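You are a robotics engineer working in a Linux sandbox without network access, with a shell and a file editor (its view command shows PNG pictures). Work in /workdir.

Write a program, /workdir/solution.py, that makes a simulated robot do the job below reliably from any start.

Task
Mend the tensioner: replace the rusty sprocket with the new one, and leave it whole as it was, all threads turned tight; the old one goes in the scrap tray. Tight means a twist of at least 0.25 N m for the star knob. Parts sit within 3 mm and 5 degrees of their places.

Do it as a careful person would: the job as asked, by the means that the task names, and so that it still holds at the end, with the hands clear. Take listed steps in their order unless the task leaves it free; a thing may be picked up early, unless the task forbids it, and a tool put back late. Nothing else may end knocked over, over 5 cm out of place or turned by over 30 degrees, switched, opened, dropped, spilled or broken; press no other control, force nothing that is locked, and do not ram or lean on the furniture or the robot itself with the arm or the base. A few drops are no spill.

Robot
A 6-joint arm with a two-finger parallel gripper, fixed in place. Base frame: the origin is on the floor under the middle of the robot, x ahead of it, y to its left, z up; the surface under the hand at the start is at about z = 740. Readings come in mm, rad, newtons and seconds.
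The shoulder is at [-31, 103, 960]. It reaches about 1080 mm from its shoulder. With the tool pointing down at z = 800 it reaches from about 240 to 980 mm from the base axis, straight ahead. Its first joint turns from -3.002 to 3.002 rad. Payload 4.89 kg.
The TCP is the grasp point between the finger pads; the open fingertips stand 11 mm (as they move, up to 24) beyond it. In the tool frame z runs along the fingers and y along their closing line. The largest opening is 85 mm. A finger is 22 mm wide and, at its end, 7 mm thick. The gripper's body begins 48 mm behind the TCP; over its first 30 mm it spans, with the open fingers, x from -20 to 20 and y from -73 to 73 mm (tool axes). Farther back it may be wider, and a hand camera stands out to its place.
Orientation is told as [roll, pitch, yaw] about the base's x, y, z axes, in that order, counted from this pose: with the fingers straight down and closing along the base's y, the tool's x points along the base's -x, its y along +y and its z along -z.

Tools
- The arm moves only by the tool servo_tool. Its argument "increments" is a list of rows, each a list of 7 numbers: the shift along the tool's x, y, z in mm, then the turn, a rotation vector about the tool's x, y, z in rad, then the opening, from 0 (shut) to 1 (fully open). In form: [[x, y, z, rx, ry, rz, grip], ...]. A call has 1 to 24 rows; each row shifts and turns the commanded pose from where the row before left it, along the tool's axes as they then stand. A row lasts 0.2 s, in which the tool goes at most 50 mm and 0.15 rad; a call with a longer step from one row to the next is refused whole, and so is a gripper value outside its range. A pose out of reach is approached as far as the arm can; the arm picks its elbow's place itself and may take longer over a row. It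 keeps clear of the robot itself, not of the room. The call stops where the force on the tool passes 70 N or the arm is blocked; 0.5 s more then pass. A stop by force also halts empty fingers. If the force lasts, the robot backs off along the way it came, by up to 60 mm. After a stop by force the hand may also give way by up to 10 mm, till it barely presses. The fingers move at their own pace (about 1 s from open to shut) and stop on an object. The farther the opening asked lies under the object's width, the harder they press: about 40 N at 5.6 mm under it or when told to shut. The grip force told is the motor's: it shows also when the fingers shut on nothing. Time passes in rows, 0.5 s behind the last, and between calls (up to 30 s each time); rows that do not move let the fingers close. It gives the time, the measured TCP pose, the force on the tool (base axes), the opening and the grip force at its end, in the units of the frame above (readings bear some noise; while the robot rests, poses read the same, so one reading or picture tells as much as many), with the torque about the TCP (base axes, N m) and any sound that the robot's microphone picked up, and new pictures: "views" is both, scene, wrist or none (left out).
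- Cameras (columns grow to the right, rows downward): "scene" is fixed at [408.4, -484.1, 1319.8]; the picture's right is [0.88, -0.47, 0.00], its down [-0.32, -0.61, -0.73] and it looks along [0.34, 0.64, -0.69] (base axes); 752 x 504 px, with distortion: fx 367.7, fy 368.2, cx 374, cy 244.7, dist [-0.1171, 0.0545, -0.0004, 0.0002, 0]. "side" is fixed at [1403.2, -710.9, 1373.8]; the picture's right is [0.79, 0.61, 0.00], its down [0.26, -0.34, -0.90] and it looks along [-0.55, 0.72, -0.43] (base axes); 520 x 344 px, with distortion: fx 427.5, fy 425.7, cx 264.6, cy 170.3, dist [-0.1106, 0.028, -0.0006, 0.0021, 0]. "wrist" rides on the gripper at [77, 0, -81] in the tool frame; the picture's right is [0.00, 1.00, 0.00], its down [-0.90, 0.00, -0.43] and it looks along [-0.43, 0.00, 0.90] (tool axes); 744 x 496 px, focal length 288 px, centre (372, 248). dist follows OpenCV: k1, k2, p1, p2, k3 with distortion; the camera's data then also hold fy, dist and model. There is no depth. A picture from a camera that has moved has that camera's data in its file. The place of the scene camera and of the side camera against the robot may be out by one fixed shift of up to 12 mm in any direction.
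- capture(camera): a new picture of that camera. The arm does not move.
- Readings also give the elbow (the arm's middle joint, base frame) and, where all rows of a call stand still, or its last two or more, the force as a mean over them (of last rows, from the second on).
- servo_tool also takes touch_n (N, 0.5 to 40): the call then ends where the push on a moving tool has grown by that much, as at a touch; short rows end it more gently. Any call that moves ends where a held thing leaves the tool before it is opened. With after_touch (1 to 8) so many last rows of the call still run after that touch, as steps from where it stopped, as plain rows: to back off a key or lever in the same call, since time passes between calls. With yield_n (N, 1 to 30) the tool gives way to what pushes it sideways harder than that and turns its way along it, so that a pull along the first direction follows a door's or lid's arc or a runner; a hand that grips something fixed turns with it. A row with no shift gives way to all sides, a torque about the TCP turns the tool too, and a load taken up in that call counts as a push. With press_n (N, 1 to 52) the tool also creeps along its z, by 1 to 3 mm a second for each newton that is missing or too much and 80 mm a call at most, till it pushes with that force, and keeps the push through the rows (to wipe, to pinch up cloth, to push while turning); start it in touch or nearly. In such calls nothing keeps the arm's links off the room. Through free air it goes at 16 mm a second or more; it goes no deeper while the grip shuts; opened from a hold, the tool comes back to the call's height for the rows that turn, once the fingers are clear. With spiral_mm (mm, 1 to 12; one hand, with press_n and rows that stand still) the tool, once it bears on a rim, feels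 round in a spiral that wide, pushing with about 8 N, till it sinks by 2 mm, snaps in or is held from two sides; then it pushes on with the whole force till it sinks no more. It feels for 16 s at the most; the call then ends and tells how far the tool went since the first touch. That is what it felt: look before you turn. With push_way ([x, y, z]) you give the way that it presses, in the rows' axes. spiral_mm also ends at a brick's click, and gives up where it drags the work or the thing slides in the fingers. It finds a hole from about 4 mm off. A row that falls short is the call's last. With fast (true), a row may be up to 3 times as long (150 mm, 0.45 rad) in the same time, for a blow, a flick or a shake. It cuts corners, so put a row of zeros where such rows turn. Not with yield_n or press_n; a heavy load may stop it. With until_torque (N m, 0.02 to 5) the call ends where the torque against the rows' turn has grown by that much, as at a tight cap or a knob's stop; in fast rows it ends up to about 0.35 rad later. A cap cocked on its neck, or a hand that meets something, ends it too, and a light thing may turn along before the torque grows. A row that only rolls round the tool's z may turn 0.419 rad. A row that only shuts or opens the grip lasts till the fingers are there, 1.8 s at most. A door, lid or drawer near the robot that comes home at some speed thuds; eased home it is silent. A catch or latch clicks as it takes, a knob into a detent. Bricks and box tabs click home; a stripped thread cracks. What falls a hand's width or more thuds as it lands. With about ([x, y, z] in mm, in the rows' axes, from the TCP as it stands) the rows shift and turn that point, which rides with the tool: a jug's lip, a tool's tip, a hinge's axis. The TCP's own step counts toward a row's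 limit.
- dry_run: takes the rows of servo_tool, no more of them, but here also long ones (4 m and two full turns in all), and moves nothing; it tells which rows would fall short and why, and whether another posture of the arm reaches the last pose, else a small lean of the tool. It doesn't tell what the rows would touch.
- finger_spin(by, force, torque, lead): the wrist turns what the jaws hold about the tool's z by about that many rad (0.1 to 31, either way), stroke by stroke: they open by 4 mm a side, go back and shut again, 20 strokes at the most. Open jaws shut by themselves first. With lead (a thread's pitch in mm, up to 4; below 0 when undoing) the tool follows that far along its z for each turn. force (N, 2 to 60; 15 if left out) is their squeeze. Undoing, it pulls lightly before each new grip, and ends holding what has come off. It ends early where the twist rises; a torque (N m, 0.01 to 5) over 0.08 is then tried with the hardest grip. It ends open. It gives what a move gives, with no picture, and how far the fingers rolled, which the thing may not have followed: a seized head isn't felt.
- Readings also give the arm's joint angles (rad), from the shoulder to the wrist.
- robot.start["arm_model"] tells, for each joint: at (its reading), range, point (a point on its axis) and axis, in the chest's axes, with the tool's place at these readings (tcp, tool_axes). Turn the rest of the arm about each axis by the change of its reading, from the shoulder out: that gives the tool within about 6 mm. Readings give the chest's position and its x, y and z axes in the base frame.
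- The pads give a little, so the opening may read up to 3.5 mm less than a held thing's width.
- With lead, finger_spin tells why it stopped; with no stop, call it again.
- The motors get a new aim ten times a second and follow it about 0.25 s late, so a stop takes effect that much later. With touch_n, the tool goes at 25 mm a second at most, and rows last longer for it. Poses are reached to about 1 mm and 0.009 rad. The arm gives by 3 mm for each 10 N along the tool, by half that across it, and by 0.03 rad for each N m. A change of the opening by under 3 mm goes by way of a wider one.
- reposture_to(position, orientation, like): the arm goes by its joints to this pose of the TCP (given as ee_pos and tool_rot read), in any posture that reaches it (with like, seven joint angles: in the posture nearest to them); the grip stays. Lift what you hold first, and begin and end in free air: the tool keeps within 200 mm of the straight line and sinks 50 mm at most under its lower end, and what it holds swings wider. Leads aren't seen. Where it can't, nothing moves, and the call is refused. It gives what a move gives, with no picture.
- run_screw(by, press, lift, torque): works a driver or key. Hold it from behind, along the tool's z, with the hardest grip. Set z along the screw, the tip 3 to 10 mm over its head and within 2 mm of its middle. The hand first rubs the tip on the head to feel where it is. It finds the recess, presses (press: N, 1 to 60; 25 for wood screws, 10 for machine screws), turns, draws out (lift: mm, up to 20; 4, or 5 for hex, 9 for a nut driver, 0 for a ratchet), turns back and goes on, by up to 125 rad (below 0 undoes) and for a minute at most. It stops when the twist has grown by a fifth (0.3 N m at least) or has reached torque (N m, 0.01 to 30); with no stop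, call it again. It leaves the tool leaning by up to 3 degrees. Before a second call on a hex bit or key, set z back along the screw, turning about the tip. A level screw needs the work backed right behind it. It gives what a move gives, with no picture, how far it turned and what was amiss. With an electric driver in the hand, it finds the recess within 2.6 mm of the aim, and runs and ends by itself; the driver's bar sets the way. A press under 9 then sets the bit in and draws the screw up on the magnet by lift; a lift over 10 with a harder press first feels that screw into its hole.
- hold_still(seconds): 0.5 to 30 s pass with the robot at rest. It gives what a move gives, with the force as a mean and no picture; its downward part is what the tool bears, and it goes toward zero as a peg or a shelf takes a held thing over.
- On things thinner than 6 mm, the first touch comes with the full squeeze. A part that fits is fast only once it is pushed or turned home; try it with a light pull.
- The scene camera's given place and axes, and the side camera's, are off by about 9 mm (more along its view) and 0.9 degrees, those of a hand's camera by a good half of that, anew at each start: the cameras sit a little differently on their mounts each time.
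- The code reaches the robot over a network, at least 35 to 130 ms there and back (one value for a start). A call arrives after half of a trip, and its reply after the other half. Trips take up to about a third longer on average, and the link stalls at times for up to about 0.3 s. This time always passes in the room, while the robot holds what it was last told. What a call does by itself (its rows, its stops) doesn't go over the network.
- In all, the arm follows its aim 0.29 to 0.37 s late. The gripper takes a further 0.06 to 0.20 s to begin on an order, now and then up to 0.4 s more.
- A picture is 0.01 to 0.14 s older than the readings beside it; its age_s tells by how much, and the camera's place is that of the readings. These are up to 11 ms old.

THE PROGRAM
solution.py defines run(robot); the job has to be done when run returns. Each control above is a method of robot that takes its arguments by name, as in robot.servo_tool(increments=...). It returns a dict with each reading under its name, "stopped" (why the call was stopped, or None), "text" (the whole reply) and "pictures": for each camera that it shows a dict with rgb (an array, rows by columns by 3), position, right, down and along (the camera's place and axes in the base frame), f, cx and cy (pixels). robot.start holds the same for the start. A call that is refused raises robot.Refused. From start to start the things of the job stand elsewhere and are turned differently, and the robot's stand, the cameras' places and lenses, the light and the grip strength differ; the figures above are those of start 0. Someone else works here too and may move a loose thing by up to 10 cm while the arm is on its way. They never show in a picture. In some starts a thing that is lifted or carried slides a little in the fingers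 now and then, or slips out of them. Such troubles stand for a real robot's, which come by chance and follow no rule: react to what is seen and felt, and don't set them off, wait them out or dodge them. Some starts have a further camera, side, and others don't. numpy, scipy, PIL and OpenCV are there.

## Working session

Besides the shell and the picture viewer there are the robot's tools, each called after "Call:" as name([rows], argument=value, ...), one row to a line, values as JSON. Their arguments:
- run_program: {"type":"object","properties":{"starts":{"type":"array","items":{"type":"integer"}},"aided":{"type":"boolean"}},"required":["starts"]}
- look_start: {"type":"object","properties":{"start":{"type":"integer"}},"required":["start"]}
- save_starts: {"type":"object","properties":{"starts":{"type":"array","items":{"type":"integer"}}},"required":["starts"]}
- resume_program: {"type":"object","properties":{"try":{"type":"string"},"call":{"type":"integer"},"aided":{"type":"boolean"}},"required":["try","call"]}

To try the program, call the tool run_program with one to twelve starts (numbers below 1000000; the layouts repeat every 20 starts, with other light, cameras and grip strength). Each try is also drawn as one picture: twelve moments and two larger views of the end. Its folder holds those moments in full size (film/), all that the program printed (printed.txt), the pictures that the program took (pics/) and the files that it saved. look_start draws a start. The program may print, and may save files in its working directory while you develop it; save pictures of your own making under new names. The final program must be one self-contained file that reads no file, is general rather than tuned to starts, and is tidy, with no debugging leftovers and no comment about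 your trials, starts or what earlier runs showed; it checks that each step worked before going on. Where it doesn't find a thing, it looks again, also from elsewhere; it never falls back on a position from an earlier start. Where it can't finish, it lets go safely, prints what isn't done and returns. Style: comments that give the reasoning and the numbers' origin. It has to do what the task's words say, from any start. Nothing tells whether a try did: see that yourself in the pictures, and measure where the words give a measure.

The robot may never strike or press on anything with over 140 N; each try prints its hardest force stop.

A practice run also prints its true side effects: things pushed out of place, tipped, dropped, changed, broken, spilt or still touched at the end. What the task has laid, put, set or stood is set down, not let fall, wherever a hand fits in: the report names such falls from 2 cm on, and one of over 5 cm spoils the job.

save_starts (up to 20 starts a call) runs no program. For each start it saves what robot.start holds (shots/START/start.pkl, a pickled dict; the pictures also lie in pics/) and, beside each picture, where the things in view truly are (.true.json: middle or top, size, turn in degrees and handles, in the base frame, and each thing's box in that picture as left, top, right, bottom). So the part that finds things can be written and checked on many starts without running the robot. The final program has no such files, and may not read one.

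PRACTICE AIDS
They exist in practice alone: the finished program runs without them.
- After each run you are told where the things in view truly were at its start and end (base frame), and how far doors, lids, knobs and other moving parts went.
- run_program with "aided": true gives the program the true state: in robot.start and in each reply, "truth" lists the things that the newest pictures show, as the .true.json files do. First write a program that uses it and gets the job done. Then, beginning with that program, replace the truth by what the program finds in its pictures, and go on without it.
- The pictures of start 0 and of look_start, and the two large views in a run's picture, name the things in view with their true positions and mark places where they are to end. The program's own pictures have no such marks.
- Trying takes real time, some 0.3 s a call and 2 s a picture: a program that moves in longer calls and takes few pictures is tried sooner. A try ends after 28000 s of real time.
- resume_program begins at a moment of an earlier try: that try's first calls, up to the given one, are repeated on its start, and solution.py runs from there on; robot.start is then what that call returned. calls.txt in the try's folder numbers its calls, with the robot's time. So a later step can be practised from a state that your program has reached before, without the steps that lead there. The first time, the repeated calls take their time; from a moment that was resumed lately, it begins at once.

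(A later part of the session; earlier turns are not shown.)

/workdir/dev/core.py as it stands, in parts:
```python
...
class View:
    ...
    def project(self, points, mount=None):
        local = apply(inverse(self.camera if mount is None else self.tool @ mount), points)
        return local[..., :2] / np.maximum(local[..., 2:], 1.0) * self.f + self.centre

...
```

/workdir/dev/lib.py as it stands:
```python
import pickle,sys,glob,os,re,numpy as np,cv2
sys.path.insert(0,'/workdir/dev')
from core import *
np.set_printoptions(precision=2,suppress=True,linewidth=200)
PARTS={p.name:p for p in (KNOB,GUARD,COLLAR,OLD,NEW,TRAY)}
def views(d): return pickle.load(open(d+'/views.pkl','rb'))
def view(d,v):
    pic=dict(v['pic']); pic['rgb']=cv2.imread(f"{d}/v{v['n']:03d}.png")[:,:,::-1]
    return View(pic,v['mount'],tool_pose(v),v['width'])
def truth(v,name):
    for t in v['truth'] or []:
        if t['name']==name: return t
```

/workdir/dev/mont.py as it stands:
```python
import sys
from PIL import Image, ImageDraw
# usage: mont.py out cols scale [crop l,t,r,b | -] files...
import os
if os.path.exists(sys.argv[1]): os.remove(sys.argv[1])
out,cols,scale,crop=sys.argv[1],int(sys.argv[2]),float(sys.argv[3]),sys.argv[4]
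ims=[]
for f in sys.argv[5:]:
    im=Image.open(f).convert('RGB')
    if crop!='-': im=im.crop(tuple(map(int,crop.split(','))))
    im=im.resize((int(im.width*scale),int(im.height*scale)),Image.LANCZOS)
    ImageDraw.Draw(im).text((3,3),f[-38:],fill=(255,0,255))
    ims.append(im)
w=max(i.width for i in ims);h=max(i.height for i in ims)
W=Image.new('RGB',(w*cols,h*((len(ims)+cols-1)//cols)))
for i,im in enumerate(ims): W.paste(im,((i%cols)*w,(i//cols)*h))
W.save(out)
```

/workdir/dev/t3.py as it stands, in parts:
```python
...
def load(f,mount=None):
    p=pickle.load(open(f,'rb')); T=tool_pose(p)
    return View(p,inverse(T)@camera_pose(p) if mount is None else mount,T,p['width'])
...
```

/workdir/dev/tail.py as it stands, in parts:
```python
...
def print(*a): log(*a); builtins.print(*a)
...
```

View /workdir/v/a.png

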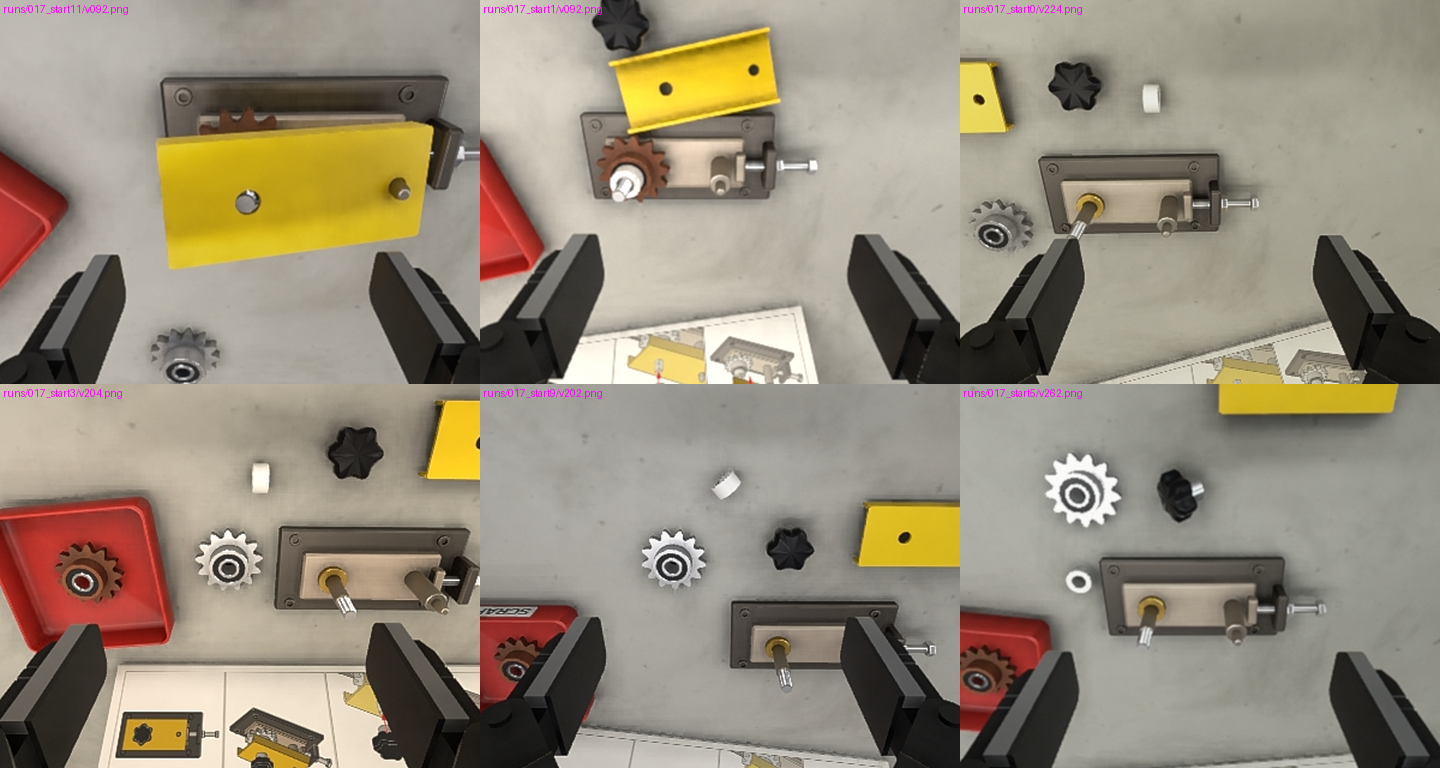

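Call:
run_program(starts=[12,13,14,15,16,17,18,19,20,21,22,23], aided=true)

```text
start 12: the program ran to its end; ended at 437 s after 155 calls; force stops 0; side effects: none; picture: runs/018_start12/film.png
truly, at the start (base frame, mm): new sprocket middle [732.0, 116.0, 750.0], turned -15.0 degrees; chain guard middle [597.0, 138.0, 793.0], turned -45.0 degrees; star knob middle [615.0, 120.0, 814.0], turned -45.0 degrees; rusty sprocket middle [615.0, 120.0, 776.0], turned -45.0 degrees; scrap top [820.0, -42.0, 744.0], turned -45.0 degrees
truly, at the end (base frame, mm): new sprocket middle [732.0, 116.0, 750.0], turned -15.0 degrees; chain guard middle [598.0, 138.0, 793.0], turned -45.0 degrees; star knob middle [544.0, 41.0, 754.0], turned -71.0 degrees; rusty sprocket middle [615.0, 120.0, 776.0], turned -45.0 degrees; scrap top [820.0, -42.0, 744.0], turned -45.0 degrees; scrap tray middle [820.0, -42.0, 755.0], turned -45.0 degrees; leaflet middle [772.0, 359.0, 873.0], turned -45.0 degrees
DROP star knob off carry 1/5 # 95 [   6. -106.   14.] moved 45 tilt 180
Trouble: the star knob has left the fingers.
Trouble: the star knob is not where it was seen.
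Trouble: the star knob is not where it was seen.
Not done: take the star knob off; take the chain guard off; take the spacer collar off; put the rusty sprocket in the scrap tray; put the new sprocket on; put the spacer collar on; put the chain guard on; screw the star knob on; tighten the star knob; check the result.

start 13: the program ran to its end; ended at 432 s after 142 calls; force stops 0; side effects: none; picture: runs/018_start13/film.png
truly, at the start (base frame, mm): new sprocket middle [722.0, -350.0, 750.0], turned -42.0 degrees; chain guard middle [570.0, -275.0, 793.0], turned -90.0 degrees; star knob middle [570.0, -300.0, 814.0], turned -90.0 degrees; rusty sprocket middle [570.0, -300.0, 776.0], turned -90.0 degrees; scrap top [582.0, -504.0, 744.0], turned -12.0 degrees; scrap tray middle [582.0, -504.0, 755.0], turned -12.0 degrees
truly, at the end (base frame, mm): new sprocket middle [722.0, -350.0, 750.0], turned -42.0 degrees; spacer collar middle [317.0, -434.0, 750.0], turned -31.0 degrees; chain guard middle [460.0, -176.0, 747.0], turned -90.0 degrees; star knob middle [469.0, -296.0, 754.0], turned 120.0 degrees; rusty sprocket middle [570.0, -300.0, 776.0], turned -90.0 degrees; scrap top [582.0, -504.0, 744.0], turned -12.0 degrees; scrap tray middle [582.0, -504.0, 755.0], turned -12.0 degrees
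DROP spacer collar off carry 1/5 # 108 unseen
Trouble: the spacer collar has left the fingers.
Trouble: the spacer collar is not in sight.
Trouble: the spacer collar is not in sight.
Not done: take the spacer collar off; put the rusty sprocket in the scrap tray; put the new sprocket on; put the spacer collar on; put the chain guard on; screw the star knob on; tighten the star knob; check the result.

start 14: the program ran to its end; ended at 688 s after 300 calls; force stops 0; side effects: none; picture: runs/018_start14/film.png
truly, at the start (base frame, mm): new sprocket middle [606.0, 25.0, 750.0], turned -166.0 degrees; chain guard middle [633.0, 173.0, 793.0], turned -45.0 degrees; star knob middle [651.0, 156.0, 814.0], turned -45.0 degrees; rusty sprocket middle [651.0, 155.0, 776.0], turned -45.0 degrees; scrap top [856.0, -7.0, 744.0], turned -45.0 degrees; leaflet middle [719.0, 395.0, 873.0], turned -51.0 degrees
truly, at the end (base frame, mm): new sprocket middle [606.0, 25.0, 750.0], turned -166.0 degrees; spacer collar middle [684.0, 106.0, 750.0], turned -121.0 degrees; chain guard middle [455.0, 187.0, 747.0], turned -45.0 degrees; star knob middle [550.0, 107.0, 754.0], turned -75.0 degrees; rusty sprocket middle [651.0, 155.0, 776.0], turned -45.0 degrees; scrap top [856.0, -7.0, 744.0], turned -45.0 degrees; scrap tray middle [856.0, -7.0, 755.0], turned -45.0 degrees
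DROP spacer collar off carry 2/5 # 132 [ 59. -12.  10.] moved 32 tilt 90
Trouble: the spacer collar has left the fingers.
Trouble: the spacer collar is not in sight.
Trouble: the spacer collar is not where it was seen.
Not done: take the spacer collar off; put the rusty sprocket in the scrap tray; put the new sprocket on; put the spacer collar on; put the chain guard on; screw the star knob on; tighten the star knob; check the result.

start 15: the program ran to its end; ended at 948 s after 394 calls; force stops 0; side effects: none; picture: runs/018_start15/film.png
truly, at the start (base frame, mm): new sprocket middle [561.0, -42.0, 750.0], turned -176.0 degrees; chain guard middle [668.0, 138.0, 793.0], turned -45.0 degrees; star knob middle [686.0, 120.0, 814.0], turned -45.0 degrees; rusty sprocket middle [686.0, 120.0, 776.0], turned -45.0 degrees; scrap top [786.0, -2.0, 744.0], turned 10.0 degrees
truly, at the end (base frame, mm): new sprocket middle [685.0, 120.0, 776.0], turned -175.0 degrees; chain guard middle [668.0, 138.0, 793.0], turned -45.0 degrees; star knob middle [627.0, 69.0, 754.0], turned 110.0 degrees; rusty sprocket middle [786.0, -1.0, 754.0], turned -45.0 degrees; scrap top [786.0, -2.0, 744.0], turned 10.0 degrees; scrap tray middle [786.0, -2.0, 755.0], turned 10.0 degrees; leaflet middle [868.0, 325.0, 873.0], turned -40.0 degrees
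DROP star knob off carry 3/5 # 109 [ -1. -74.  14.] moved 30 tilt 0
Trouble: the star knob has left the fingers.
DROP spacer collar off carry 3/4 # 172 [ -1. -91.   6.] moved 3 tilt 0
Trouble: the spacer collar has left the fingers.
Trouble: the new sprocket has left the fingers.
Trouble: the chain guard has left the fingers.
DROP star knob on carry 4/6 # 334 [ -6. -78.  14.] moved 79 tilt 180
Trouble: the star knob has left the fingers.
Trouble: the star knob is not where it was seen.
Trouble: the star knob is not where it was seen.
Not done: screw the star knob on; tighten the star knob; check the result.

start 16: the program ran to its end; ended at 476 s after 187 calls; force stops 0; side effects: none; picture: runs/018_start16/film.png
truly, at the start (base frame, mm): new sprocket middle [689.0, 7.0, 750.0], turned -59.0 degrees; chain guard middle [597.0, 138.0, 793.0], turned -45.0 degrees; star knob middle [615.0, 120.0, 814.0], turned -45.0 degrees; rusty sprocket middle [615.0, 120.0, 776.0], turned -45.0 degrees; scrap top [820.0, -42.0, 744.0], turned -45.0 degrees; scrap tray middle [820.0, -42.0, 755.0], turned -45.0 degrees; leaflet middle [824.0, 307.0, 873.0], turned -36.0 degrees
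truly, at the end (base frame, mm): new sprocket middle [689.0, 7.0, 750.0], turned -59.0 degrees; spacer collar middle [615.0, 120.0, 792.0], turned -46.0 degrees; chain guard middle [530.0, 130.0, 753.0], turned -52.0 degrees; star knob middle [539.0, 48.0, 754.0], turned 145.0 degrees; rusty sprocket middle [616.0, 120.0, 776.0], turned -45.0 degrees; scrap top [820.0, -42.0, 744.0], turned -45.0 degrees; leaflet middle [824.0, 307.0, 873.0], turned -36.0 degrees
DROP chain guard off carry 2/7 # 93 [-67. -53.  13.] moved 23 tilt 11
Trouble: the chain guard has left the fingers.
Trouble: the chain guard is not where it was seen.
Trouble: the chain guard is not where it was seen.
Not done: take the chain guard off; take the spacer collar off; put the rusty sprocket in the scrap tray; put the new sprocket on; put the spacer collar on; put the chain guard on; screw the star knob on; tighten the star knob; check the result.

start 17: the program ran to its end; ended at 859 s after 350 calls; force stops 0; side effects: none; picture: runs/018_start17/film.png
truly, at the start (base frame, mm): new sprocket middle [510.0, -373.0, 750.0], turned -113.0 degrees; chain guard middle [670.0, -325.0, 793.0], turned -90.0 degrees; star knob middle [670.0, -350.0, 814.0], turned -90.0 degrees; rusty sprocket middle [670.0, -351.0, 776.0], turned -90.0 degrees; scrap top [595.0, -540.0, 744.0], turned -130.0 degrees
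truly, at the end (base frame, mm): new sprocket middle [670.0, -351.0, 776.0], turned -113.0 degrees; spacer collar middle [670.0, -350.0, 792.0], turned -55.0 degrees; chain guard middle [614.0, -307.0, 753.0], turned -88.0 degrees; star knob middle [575.0, -203.0, 754.0], turned 0.0 degrees; rusty sprocket middle [594.0, -540.0, 754.0], turned -90.0 degrees; scrap top [595.0, -540.0, 744.0], turned -130.0 degrees; scrap tray middle [595.0, -540.0, 755.0], turned -130.0 degrees; leaflet middle [981.0, -406.0, 873.0], turned -89.0 degrees
DROP star knob off carry 4/5 # 81 [-57. -98.  14.] moved 4 tilt 0
Trouble: the star knob has left the fingers.
DROP chain guard off carry 3/8 # 118 [-65. -86.   7.] moved 31 tilt 0
Trouble: the chain guard has left the fingers.
DROP spacer collar off carry 4/5 # 166 [-43. -71.   6.] moved 25 tilt 0
Trouble: the spacer collar has left the fingers.
DROP spacer collar on carry 4/9 # 248 [ 60. -91.   6.] moved 40 tilt 0
Trouble: the spacer collar has left the fingers.
DROP chain guard on carry 6/9 # 290 [-43. -56.  13.] moved 36 tilt 11
Trouble: the chain guard has left the fingers.
Trouble: the chain guard is not where it was seen.
Trouble: the chain guard is not where it was seen.
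Not done: put the chain guard on; screw the star knob on; tighten the star knob; check the result.

start 18: the program ran to its end; ended at 614 s after 246 calls; force stops 0; side effects: none; picture: runs/018_start18/film.png
truly, at the start (base frame, mm): new sprocket middle [616.0, 31.0, 750.0], turned 164.0 degrees; chain guard middle [633.0, 173.0, 793.0], turned -45.0 degrees; star knob middle [651.0, 156.0, 814.0], turned -45.0 degrees; rusty sprocket middle [651.0, 155.0, 776.0], turned -45.0 degrees; scrap top [856.0, -7.0, 744.0], turned -45.0 degrees
truly, at the end (base frame, mm): thrust ring middle [650.0, 156.0, 763.0], turned -50.0 degrees; new sprocket middle [616.0, 31.0, 750.0], turned 164.0 degrees; spacer collar middle [511.0, 156.0, 746.0], turned -47.0 degrees; chain guard middle [455.0, 284.0, 747.0], turned -46.0 degrees; star knob middle [731.0, -35.0, 756.0], turned -90.0 degrees; rusty sprocket middle [720.0, 59.0, 750.0], turned 72.0 degrees; scrap top [856.0, -7.0, 744.0], turned -45.0 degrees; scrap tray middle [856.0, -7.0, 755.0], turned -45.0 degrees
DROP chain guard off carry 4/5 # 120 [ -69. -106.    7.] moved 8 tilt 0
Trouble: the chain guard has left the fingers.
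DROP spacer collar off carry 5/5 # 163 [ -25. -113.    6.] moved 16 tilt 0
Trouble: the spacer collar has left the fingers.
DROP rusty sprocket off carry 1/11 # 202 [100.  30.  10.] moved 36 tilt 180
Trouble: the rusty sprocket has left the fingers.
Trouble: the rusty sprocket is not in sight.
Trouble: the rusty sprocket is not in sight.
Not done: put the rusty sprocket in the scrap tray; put the new sprocket on; put the spacer collar on; put the chain guard on; screw the star knob on; tighten the star knob; check the result.

start 19: the program ran to its end; ended at 412 s after 153 calls; force stops 0; side effects: none; picture: runs/018_start19/film.png
truly, at the start (base frame, mm): new sprocket middle [648.0, 157.0, 750.0], turned -109.0 degrees; chain guard middle [562.0, 244.0, 793.0], turned -45.0 degrees; star knob middle [580.0, 226.0, 814.0], turned -45.0 degrees; rusty sprocket middle [580.0, 226.0, 776.0], turned -45.0 degrees; scrap top [785.0, 64.0, 744.0], turned -45.0 degrees; scrap tray middle [785.0, 64.0, 755.0], turned -45.0 degrees
truly, at the end (base frame, mm): new sprocket middle [648.0, 157.0, 750.0], turned -109.0 degrees; chain guard middle [562.0, 244.0, 793.0], turned -45.0 degrees; star knob middle [545.0, 177.0, 754.0], turned -123.0 degrees; rusty sprocket middle [580.0, 226.0, 776.0], turned -45.0 degrees; scrap top [785.0, 64.0, 744.0], turned -45.0 degrees; scrap tray middle [785.0, 64.0, 755.0], turned -45.0 degrees; leaflet middle [821.0, 389.0, 873.0], turned -47.0 degrees
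DROP star knob off carry 4/5 # 93 [ 10. -59.  14.] moved 47 tilt 180
Trouble: the star knob has left the fingers.
Trouble: the star knob is not where it was seen.
Trouble: the star knob is not where it was seen.
Not done: take the star knob off; take the chain guard off; take the spacer collar off; put the rusty sprocket in the scrap tray; put the new sprocket on; put the spacer collar on; put the chain guard on; screw the star knob on; tighten the star knob; check the result.

start 20: the program ran to its end; ended at 536 s after 215 calls; force stops 0; side effects: none; picture: runs/018_start20/film.png
truly, at the start (base frame, mm): new sprocket middle [813.0, 111.0, 750.0], turned 40.0 degrees; chain guard middle [704.0, 173.0, 793.0], turned -45.0 degrees; star knob middle [721.0, 156.0, 814.0], turned -45.0 degrees; rusty sprocket middle [722.0, 155.0, 776.0], turned -45.0 degrees; scrap top [926.0, -7.0, 744.0], turned -45.0 degrees
truly, at the end (base frame, mm): 
DROP spacer collar off carry 5/6 # 123 [-188.   -9.    6.] moved 135 tilt 180
Trouble: the spacer collar has left the fingers.
Trouble: the spacer collar has left the fingers.
DROP rusty sprocket off carry 7/11 # 181 unseen
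Trouble: the rusty sprocket has left the fingers.
Trouble: the rusty sprocket is not in sight.
Trouble: the rusty sprocket is not in sight.
Not done: put the rusty sprocket in the scrap tray; put the new sprocket on; put the spacer collar on; put the chain guard on; screw the star knob on; tighten the star knob; check the result.

start 21: the program ran to its end; ended at 560 s after 229 calls; force stops 0; side effects: none; picture: runs/018_start21/film.png
truly, at the start (base frame, mm): new sprocket middle [703.0, -89.0, 750.0], turned -21.0 degrees; chain guard middle [597.0, 138.0, 793.0], turned -45.0 degrees; star knob middle [615.0, 120.0, 814.0], turned -45.0 degrees; rusty sprocket middle [615.0, 120.0, 776.0], turned -45.0 degrees; scrap top [783.0, 33.0, 744.0], turned 150.0 degrees
truly, at the end (base frame, mm): thrust ring middle [615.0, 120.0, 763.0], turned -45.0 degrees; new sprocket middle [703.0, -89.0, 750.0], turned -21.0 degrees; spacer collar middle [618.0, 10.0, 746.0], turned 19.0 degrees; chain guard middle [443.0, 127.0, 747.0], turned -45.0 degrees; star knob middle [539.0, 50.0, 754.0], turned -15.0 degrees; rusty sprocket middle [681.0, 87.0, 755.0], turned -50.0 degrees; scrap top [783.0, 33.0, 744.0], turned 150.0 degrees; scrap tray middle [783.0, 33.0, 755.0], turned 150.0 degrees; leaflet middle [854.0, 318.0, 873.0], turned -34.0 degrees
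DROP spacer collar off carry 2/5 # 122 unseen
Trouble: the spacer collar has left the fingers.
DROP rusty sprocket off carry 2/8 # 165 [70. 23. 15.] moved 21 tilt 11
Trouble: the rusty sprocket has left the fingers.
Trouble: the rusty sprocket is not where it was seen.
Trouble: the rusty sprocket is not where it was seen.
Not done: put the rusty sprocket in the scrap tray; put the new sprocket on; put the spacer collar on; put the chain guard on; screw the star knob on; tighten the star knob; check the result.

start 22: the program ran to its end; ended at 607 s after 255 calls; force stops 0; side effects: none; picture: runs/018_start22/film.png
truly, at the start (base frame, mm): new sprocket middle [806.0, 184.0, 750.0], turned -29.0 degrees; chain guard middle [668.0, 209.0, 793.0], turned -45.0 degrees; star knob middle [686.0, 191.0, 814.0], turned -45.0 degrees; rusty sprocket middle [686.0, 191.0, 776.0], turned -45.0 degrees; scrap top [728.0, 38.0, 744.0], turned 30.0 degrees
truly, at the end (base frame, mm): thrust ring middle [686.0, 191.0, 763.0], turned -45.0 degrees; new sprocket middle [806.0, 184.0, 750.0], turned -29.0 degrees; spacer collar middle [578.0, 71.0, 746.0], turned 34.0 degrees; chain guard middle [473.0, 280.0, 747.0], turned -45.0 degrees; star knob middle [555.0, 175.0, 754.0], turned 165.0 degrees; rusty sprocket middle [710.0, 130.0, 757.0], turned -42.0 degrees; scrap top [735.0, 23.0, 744.0], turned 25.0 degrees; scrap tray middle [735.0, 23.0, 755.0], turned 25.0 degrees; leaflet middle [986.0, 370.0, 873.0], turned -53.0 degrees
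DROP star knob off carry 2/5 # 91 [ -6. -57.  14.] moved 27 tilt 0
Trouble: the star knob has left the fingers.
DROP spacer collar off carry 2/6 # 150 [ -16. -102.    6.] moved 17 tilt 0
Trouble: the spacer collar has left the fingers.
DROP rusty sprocket off carry 2/7 # 191 [ 60. -26.  17.] moved 27 tilt 14
Trouble: the rusty sprocket has left the fingers.
Trouble: the rusty sprocket is not where it was seen.
Trouble: the rusty sprocket is not where it was seen.
Not done: put the rusty sprocket in the scrap tray; put the new sprocket on; put the spacer collar on; put the chain guard on; screw the star knob on; tighten the star knob; check the result.

start 23: the program ran to its end; ended at 359 s after 109 calls; force stops 0; side effects: none; picture: runs/018_start23/film.png
truly, at the start (base frame, mm): new sprocket middle [387.0, 562.0, 750.0], turned 120.0 degrees; chain guard middle [275.0, 570.0, 793.0], turned 0.0 degrees; star knob middle [300.0, 570.0, 814.0], turned 0.0 degrees; rusty sprocket middle [300.0, 570.0, 776.0], turned 0.0 degrees; scrap top [509.0, 575.0, 744.0], turned -174.0 degrees; scrap tray middle [509.0, 575.0, 755.0], turned -174.0 degrees
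truly, at the end (base frame, mm): new sprocket middle [387.0, 562.0, 750.0], turned 120.0 degrees; chain guard middle [275.0, 570.0, 793.0], turned 0.0 degrees; star knob middle [312.0, 488.0, 756.0], turned -20.0 degrees; rusty sprocket middle [300.0, 570.0, 776.0], turned 0.0 degrees; scrap top [509.0, 575.0, 744.0], turned -174.0 degrees; scrap tray middle [509.0, 575.0, 755.0], turned -174.0 degrees
DROP star knob off carry 4/5 # 75 [ 12. -82.  16.] moved 21 tilt 58
Trouble: the star knob has left the fingers.
Trouble: the star knob is not in sight.
Trouble: the star knob is not in sight.
Not done: take the star knob off; take the chain guard off; take the spacer collar off; put the rusty sprocket in the scrap tray; put the new sprocket on; put the spacer collar on; put the chain guard on; screw the star knob on; tighten the star knob; check the result.
```

```bash
cd /workdir && for d in runs/018_start15 runs/018_start20; do grep -B3 "held thing left" $d/log.txt | cut -c1-190; done; python3 dev/mont.py v/a.png 4 1.2 212,130,532,390 runs/018_start12/v095.png runs/018_start14/v132.png runs/018_start16/v093.png runs/018_start17/v290.png runs/018_start18/v202.png runs/018_start19/v093.png runs/018_start21/v165.png runs/018_start22/v191.png runs/018_start23/v075.png runs/018_start15/v334.png runs/018_start20/v181.png runs/018_start13/v108.png
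```

```text
#224 664.8 mount>insert>get>pick_up>surround>settle [561.3, -41.7, 809.6] [0.001, -0.003, 0.783] F [-0.2, -0.1, -0.9] Mz 0.03 w 49.9 0.0  
#225 668.2 mount>insert>get>pick_up>surround>lower [562.0, -41.4, 773.1] [0.001, -0.003, 0.783] F [1.0, -0.6, -0.3] Mz 0.03 w 49.9 0.1  
#226 670.2 mount>insert>get>pick_up>grip>fingers [561.9, -41.4, 773.2] [0.001, -0.003, 0.783] F [-0.3, -0.7, -0.6] Mz -0.02 w 33.6 35.7  
#227 673.6 mount>insert>_bring2>bring_over>carry [561.0, -42.2, 840.4] [0.003, -0.003, 0.784] F [-0.6, 0.0, 0.2] Mz -0.01 w 0.0 29.2 stopped in row 14: the held thing left the tool 
--
#284 783.5 mount>insert>get>pick_up>surround>settle [475.9, 208.4, 799.6] [-0.003, 0.0, -0.779] F [-0.5, 0.0, -0.1] Mz 0.0 w 70.2 0.0  
#285 786.9 mount>insert>get>pick_up>surround>lower [475.0, 208.3, 764.7] [-0.004, 0.0, -0.776] F [-0.2, 0.4, -0.2] Mz 0.0 w 70.2 0.0  
#286 788.8 mount>insert>get>pick_up>grip>fingers [475.0, 208.3, 764.8] [-0.005, 0.0, -0.778] F [0.6, -1.0, 1.2] Mz -0.04 w 54.1 35.0  
#287 792.9 mount>insert>_bring2>carry [475.2, 209.2, 854.5] [-0.004, -0.002, -0.778] F [0.2, -0.1, 0.6] Mz -0.01 w 0.0 29.3 stopped in row 17: the held thing left the tool 
#136 407.1 put_aside>get>pick_up>surround>lower [580.6, 283.6, 767.8] [-0.004, 0.003, -0.787] F [-0.2, -0.5, 1.3] Mz -0.01 w 38.5 0.1  
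#137 409.0 put_aside>get>pick_up>grip>fingers [580.6, 283.5, 767.9] [-0.004, 0.003, -0.787] F [1.0, 0.4, -0.2] Mz 0.02 w 21.2 38.4  
#138 413.1 _aside>set_down>_bring2>bring_over>carry [580.6, 283.0, 858.7] [-0.004, 0.003, -0.787] F [-0.5, 0.4, 0.1] Mz -0.02 w 21.2 39.1  
#139 415.9 _aside>set_down>_bring2>bring_over>carry [585.8, 178.7, 859.1] [0.003, 0.005, 0.421] F [-0.2, 0.1, 0.2] Mz 0.03 w 0.1 31.5 stopped in row 11: the held thing left the tool ['heard:
```

View /workdir/v/a.png

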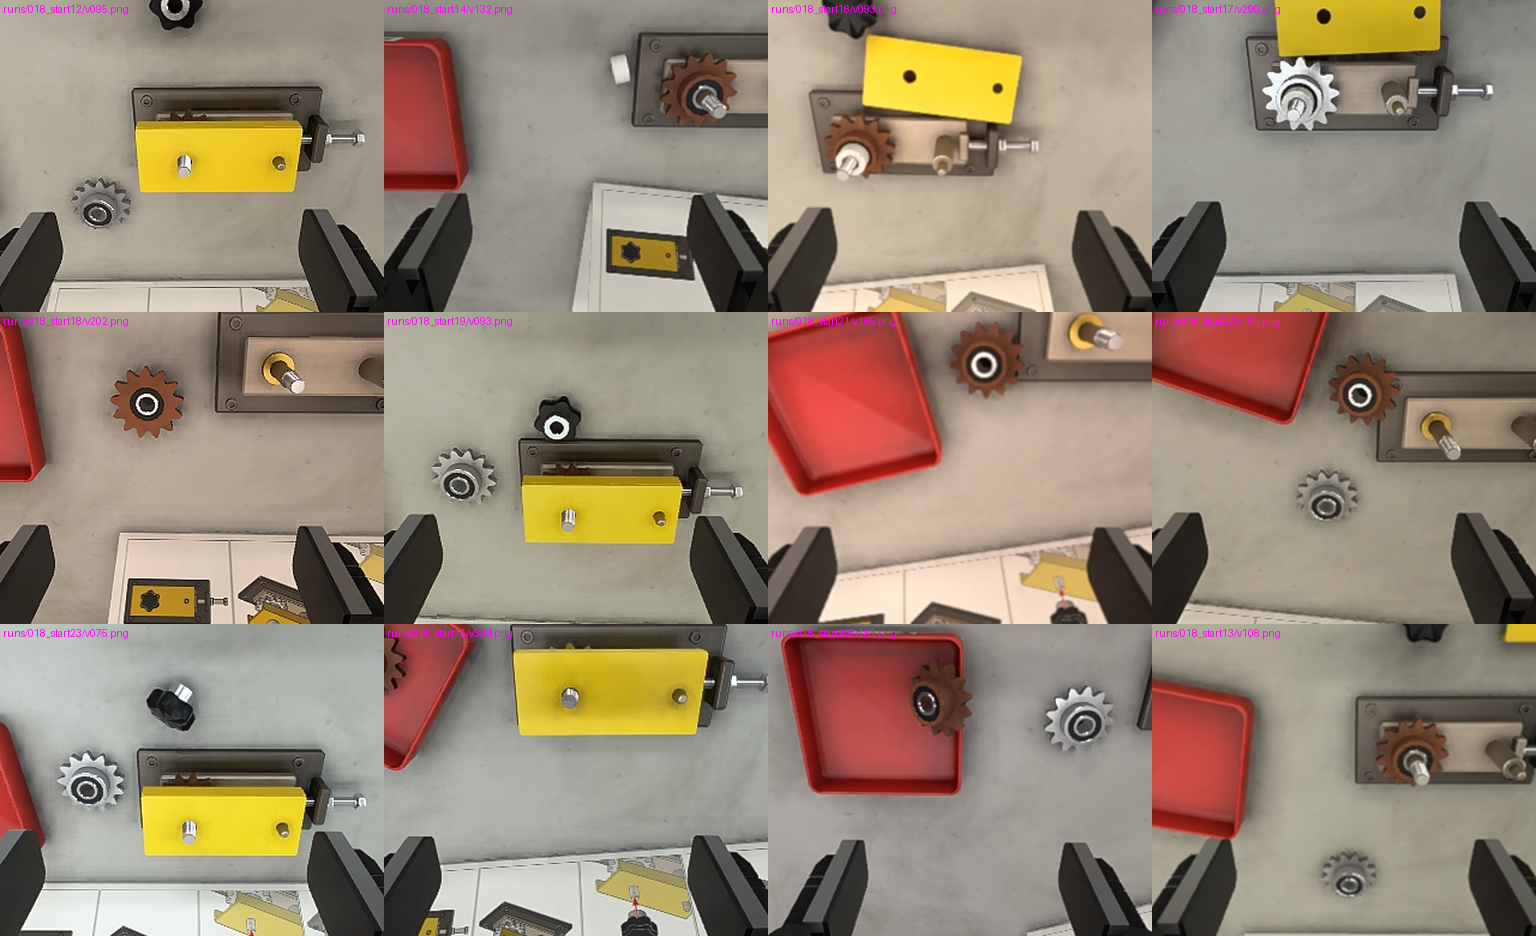

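```bash
cd /workdir && cat > dev/t7.py <<'E'
from lib import *
from PIL import Image
S=pickle.load(open(sorted(glob.glob('shots/*/start.pkl'))[0],'rb'))
for j in S['arm_model']['joints'] if isinstance(S['arm_model'],dict) and 'joints' in S['arm_model'] else [S['arm_model']]: print(j)
cases=[('018_start23',75,'star knob'),('017_start5',262,'star knob'),('018_start19',93,'star knob'),('018_start12',95,'star knob'),('018_start18',202,'rusty sprocket'),('018_start21',165,'rusty sprocket'),('018_start14',132,'spacer collar'),('017_start9',202,'spacer collar')]
ims=[]
for d,n,name in cases:
    d='runs/'+d; v=[v for v in views(d) if v['n']==n][0]; t=truth(v,name); print(t)
    w=view(d,v); c=w.project(np.array(t['centre'])).astype(int)
    im=Image.open(f'{d}/v{n:03d}.png').crop((c[0]-40,c[1]-40,c[0]+40,c[1]+40)).resize((360,360),Image.BICUBIC); ims.append(np.array(im))
Image.fromarray(np.vstack([np.hstack(ims[:4]),np.hstack(ims[4:])])).save('v/a.png')
E
python3 dev/t7.py
```

```text
{'at': [0.72396, -0.08692, 0.0, 2.00172, 1.91498, 1.57115, 0.72257], 'range': [[-2.96706, 2.96706], [-1.65806, 1.95477], [0.0, 0.0], [0.03491, 2.86234], [-1.15192, 4.76475], [-2.96706, 2.96706], [-3.05433, 3.05433]], 'point': [[60.0, 0.0, 0.0], [-31.4, 103.4, 0.0], [-31.4, 103.4, 0.0], [27.7, -19.2, 423.4], [304.2, 225.2, 291.2], [220.1, 320.4, 291.2], [295.0, 386.6, 191.2]], 'axis': [[0.0, 0.0, 1.0], [-0.6623, 0.7492, 0.0], [0.0, 0.0, 0.0], [-0.6623, 0.7492, 0.0], [0.6623, -0.7492, 0.0], [-0.7492, -0.6623, -0.0002], [0.0004, -0.0002, -1.0]], 'slides': [False, False, False, False, False, False, False], 'tcp': [295.1, 386.6, 49.2], 'tool_axes': [[-1.0, -0.0014, -0.0004], [-0.0014, 1.0, -0.0002], [0.0004, -0.0002, -1.0]]}
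{'name': 'star knob', 'centre': [312.0, 488.0, 756.0], 'size': [40.0, 40.0, 28.0], 'yaw': -20.0, 'tilt': 58, 'foot_top_z': [725.0, 786.0]}
{'name': 'star knob', 'centre': [472.0, -421.0, 756.0], 'size': [40.0, 40.0, 28.0], 'yaw': 106.0, 'tilt': 59, 'foot_top_z': [732.0, 780.0]}
{'name': 'star knob', 'centre': [545.0, 177.0, 754.0], 'size': [40.0, 40.0, 28.0], 'yaw': -123.0, 'tilt': 180, 'foot_top_z': [740.0, 768.0]}
{'name': 'star knob', 'centre': [544.0, 41.0, 754.0], 'size': [40.0, 40.0, 28.0], 'yaw': -71.0, 'tilt': 180, 'foot_top_z': [740.0, 768.0]}
{'name': 'rusty sprocket', 'centre': [742.0, 106.0, 750.0], 'size': [56.0, 57.0, 20.0], 'yaw': 73.0, 'tilt': 180, 'foot_top_z': [740.0, 760.0]}
{'name': 'rusty sprocket', 'centre': [681.0, 87.0, 755.0], 'size': [56.0, 57.0, 20.0], 'yaw': -50.0, 'tilt': 11, 'foot_top_z': [739.0, 771.0]}
{'name': 'spacer collar', 'centre': [684.0, 106.0, 750.0], 'size': [22.0, 21.0, 12.0], 'yaw': -121.0, 'tilt': 90, 'foot_top_z': [737.0, 764.0]}
{'name': 'spacer collar', 'centre': [467.0, -351.0, 750.0], 'size': [22.0, 21.0, 12.0], 'yaw': -50.0, 'tilt': 90, 'foot_top_z': [736.0, 765.0]}
```

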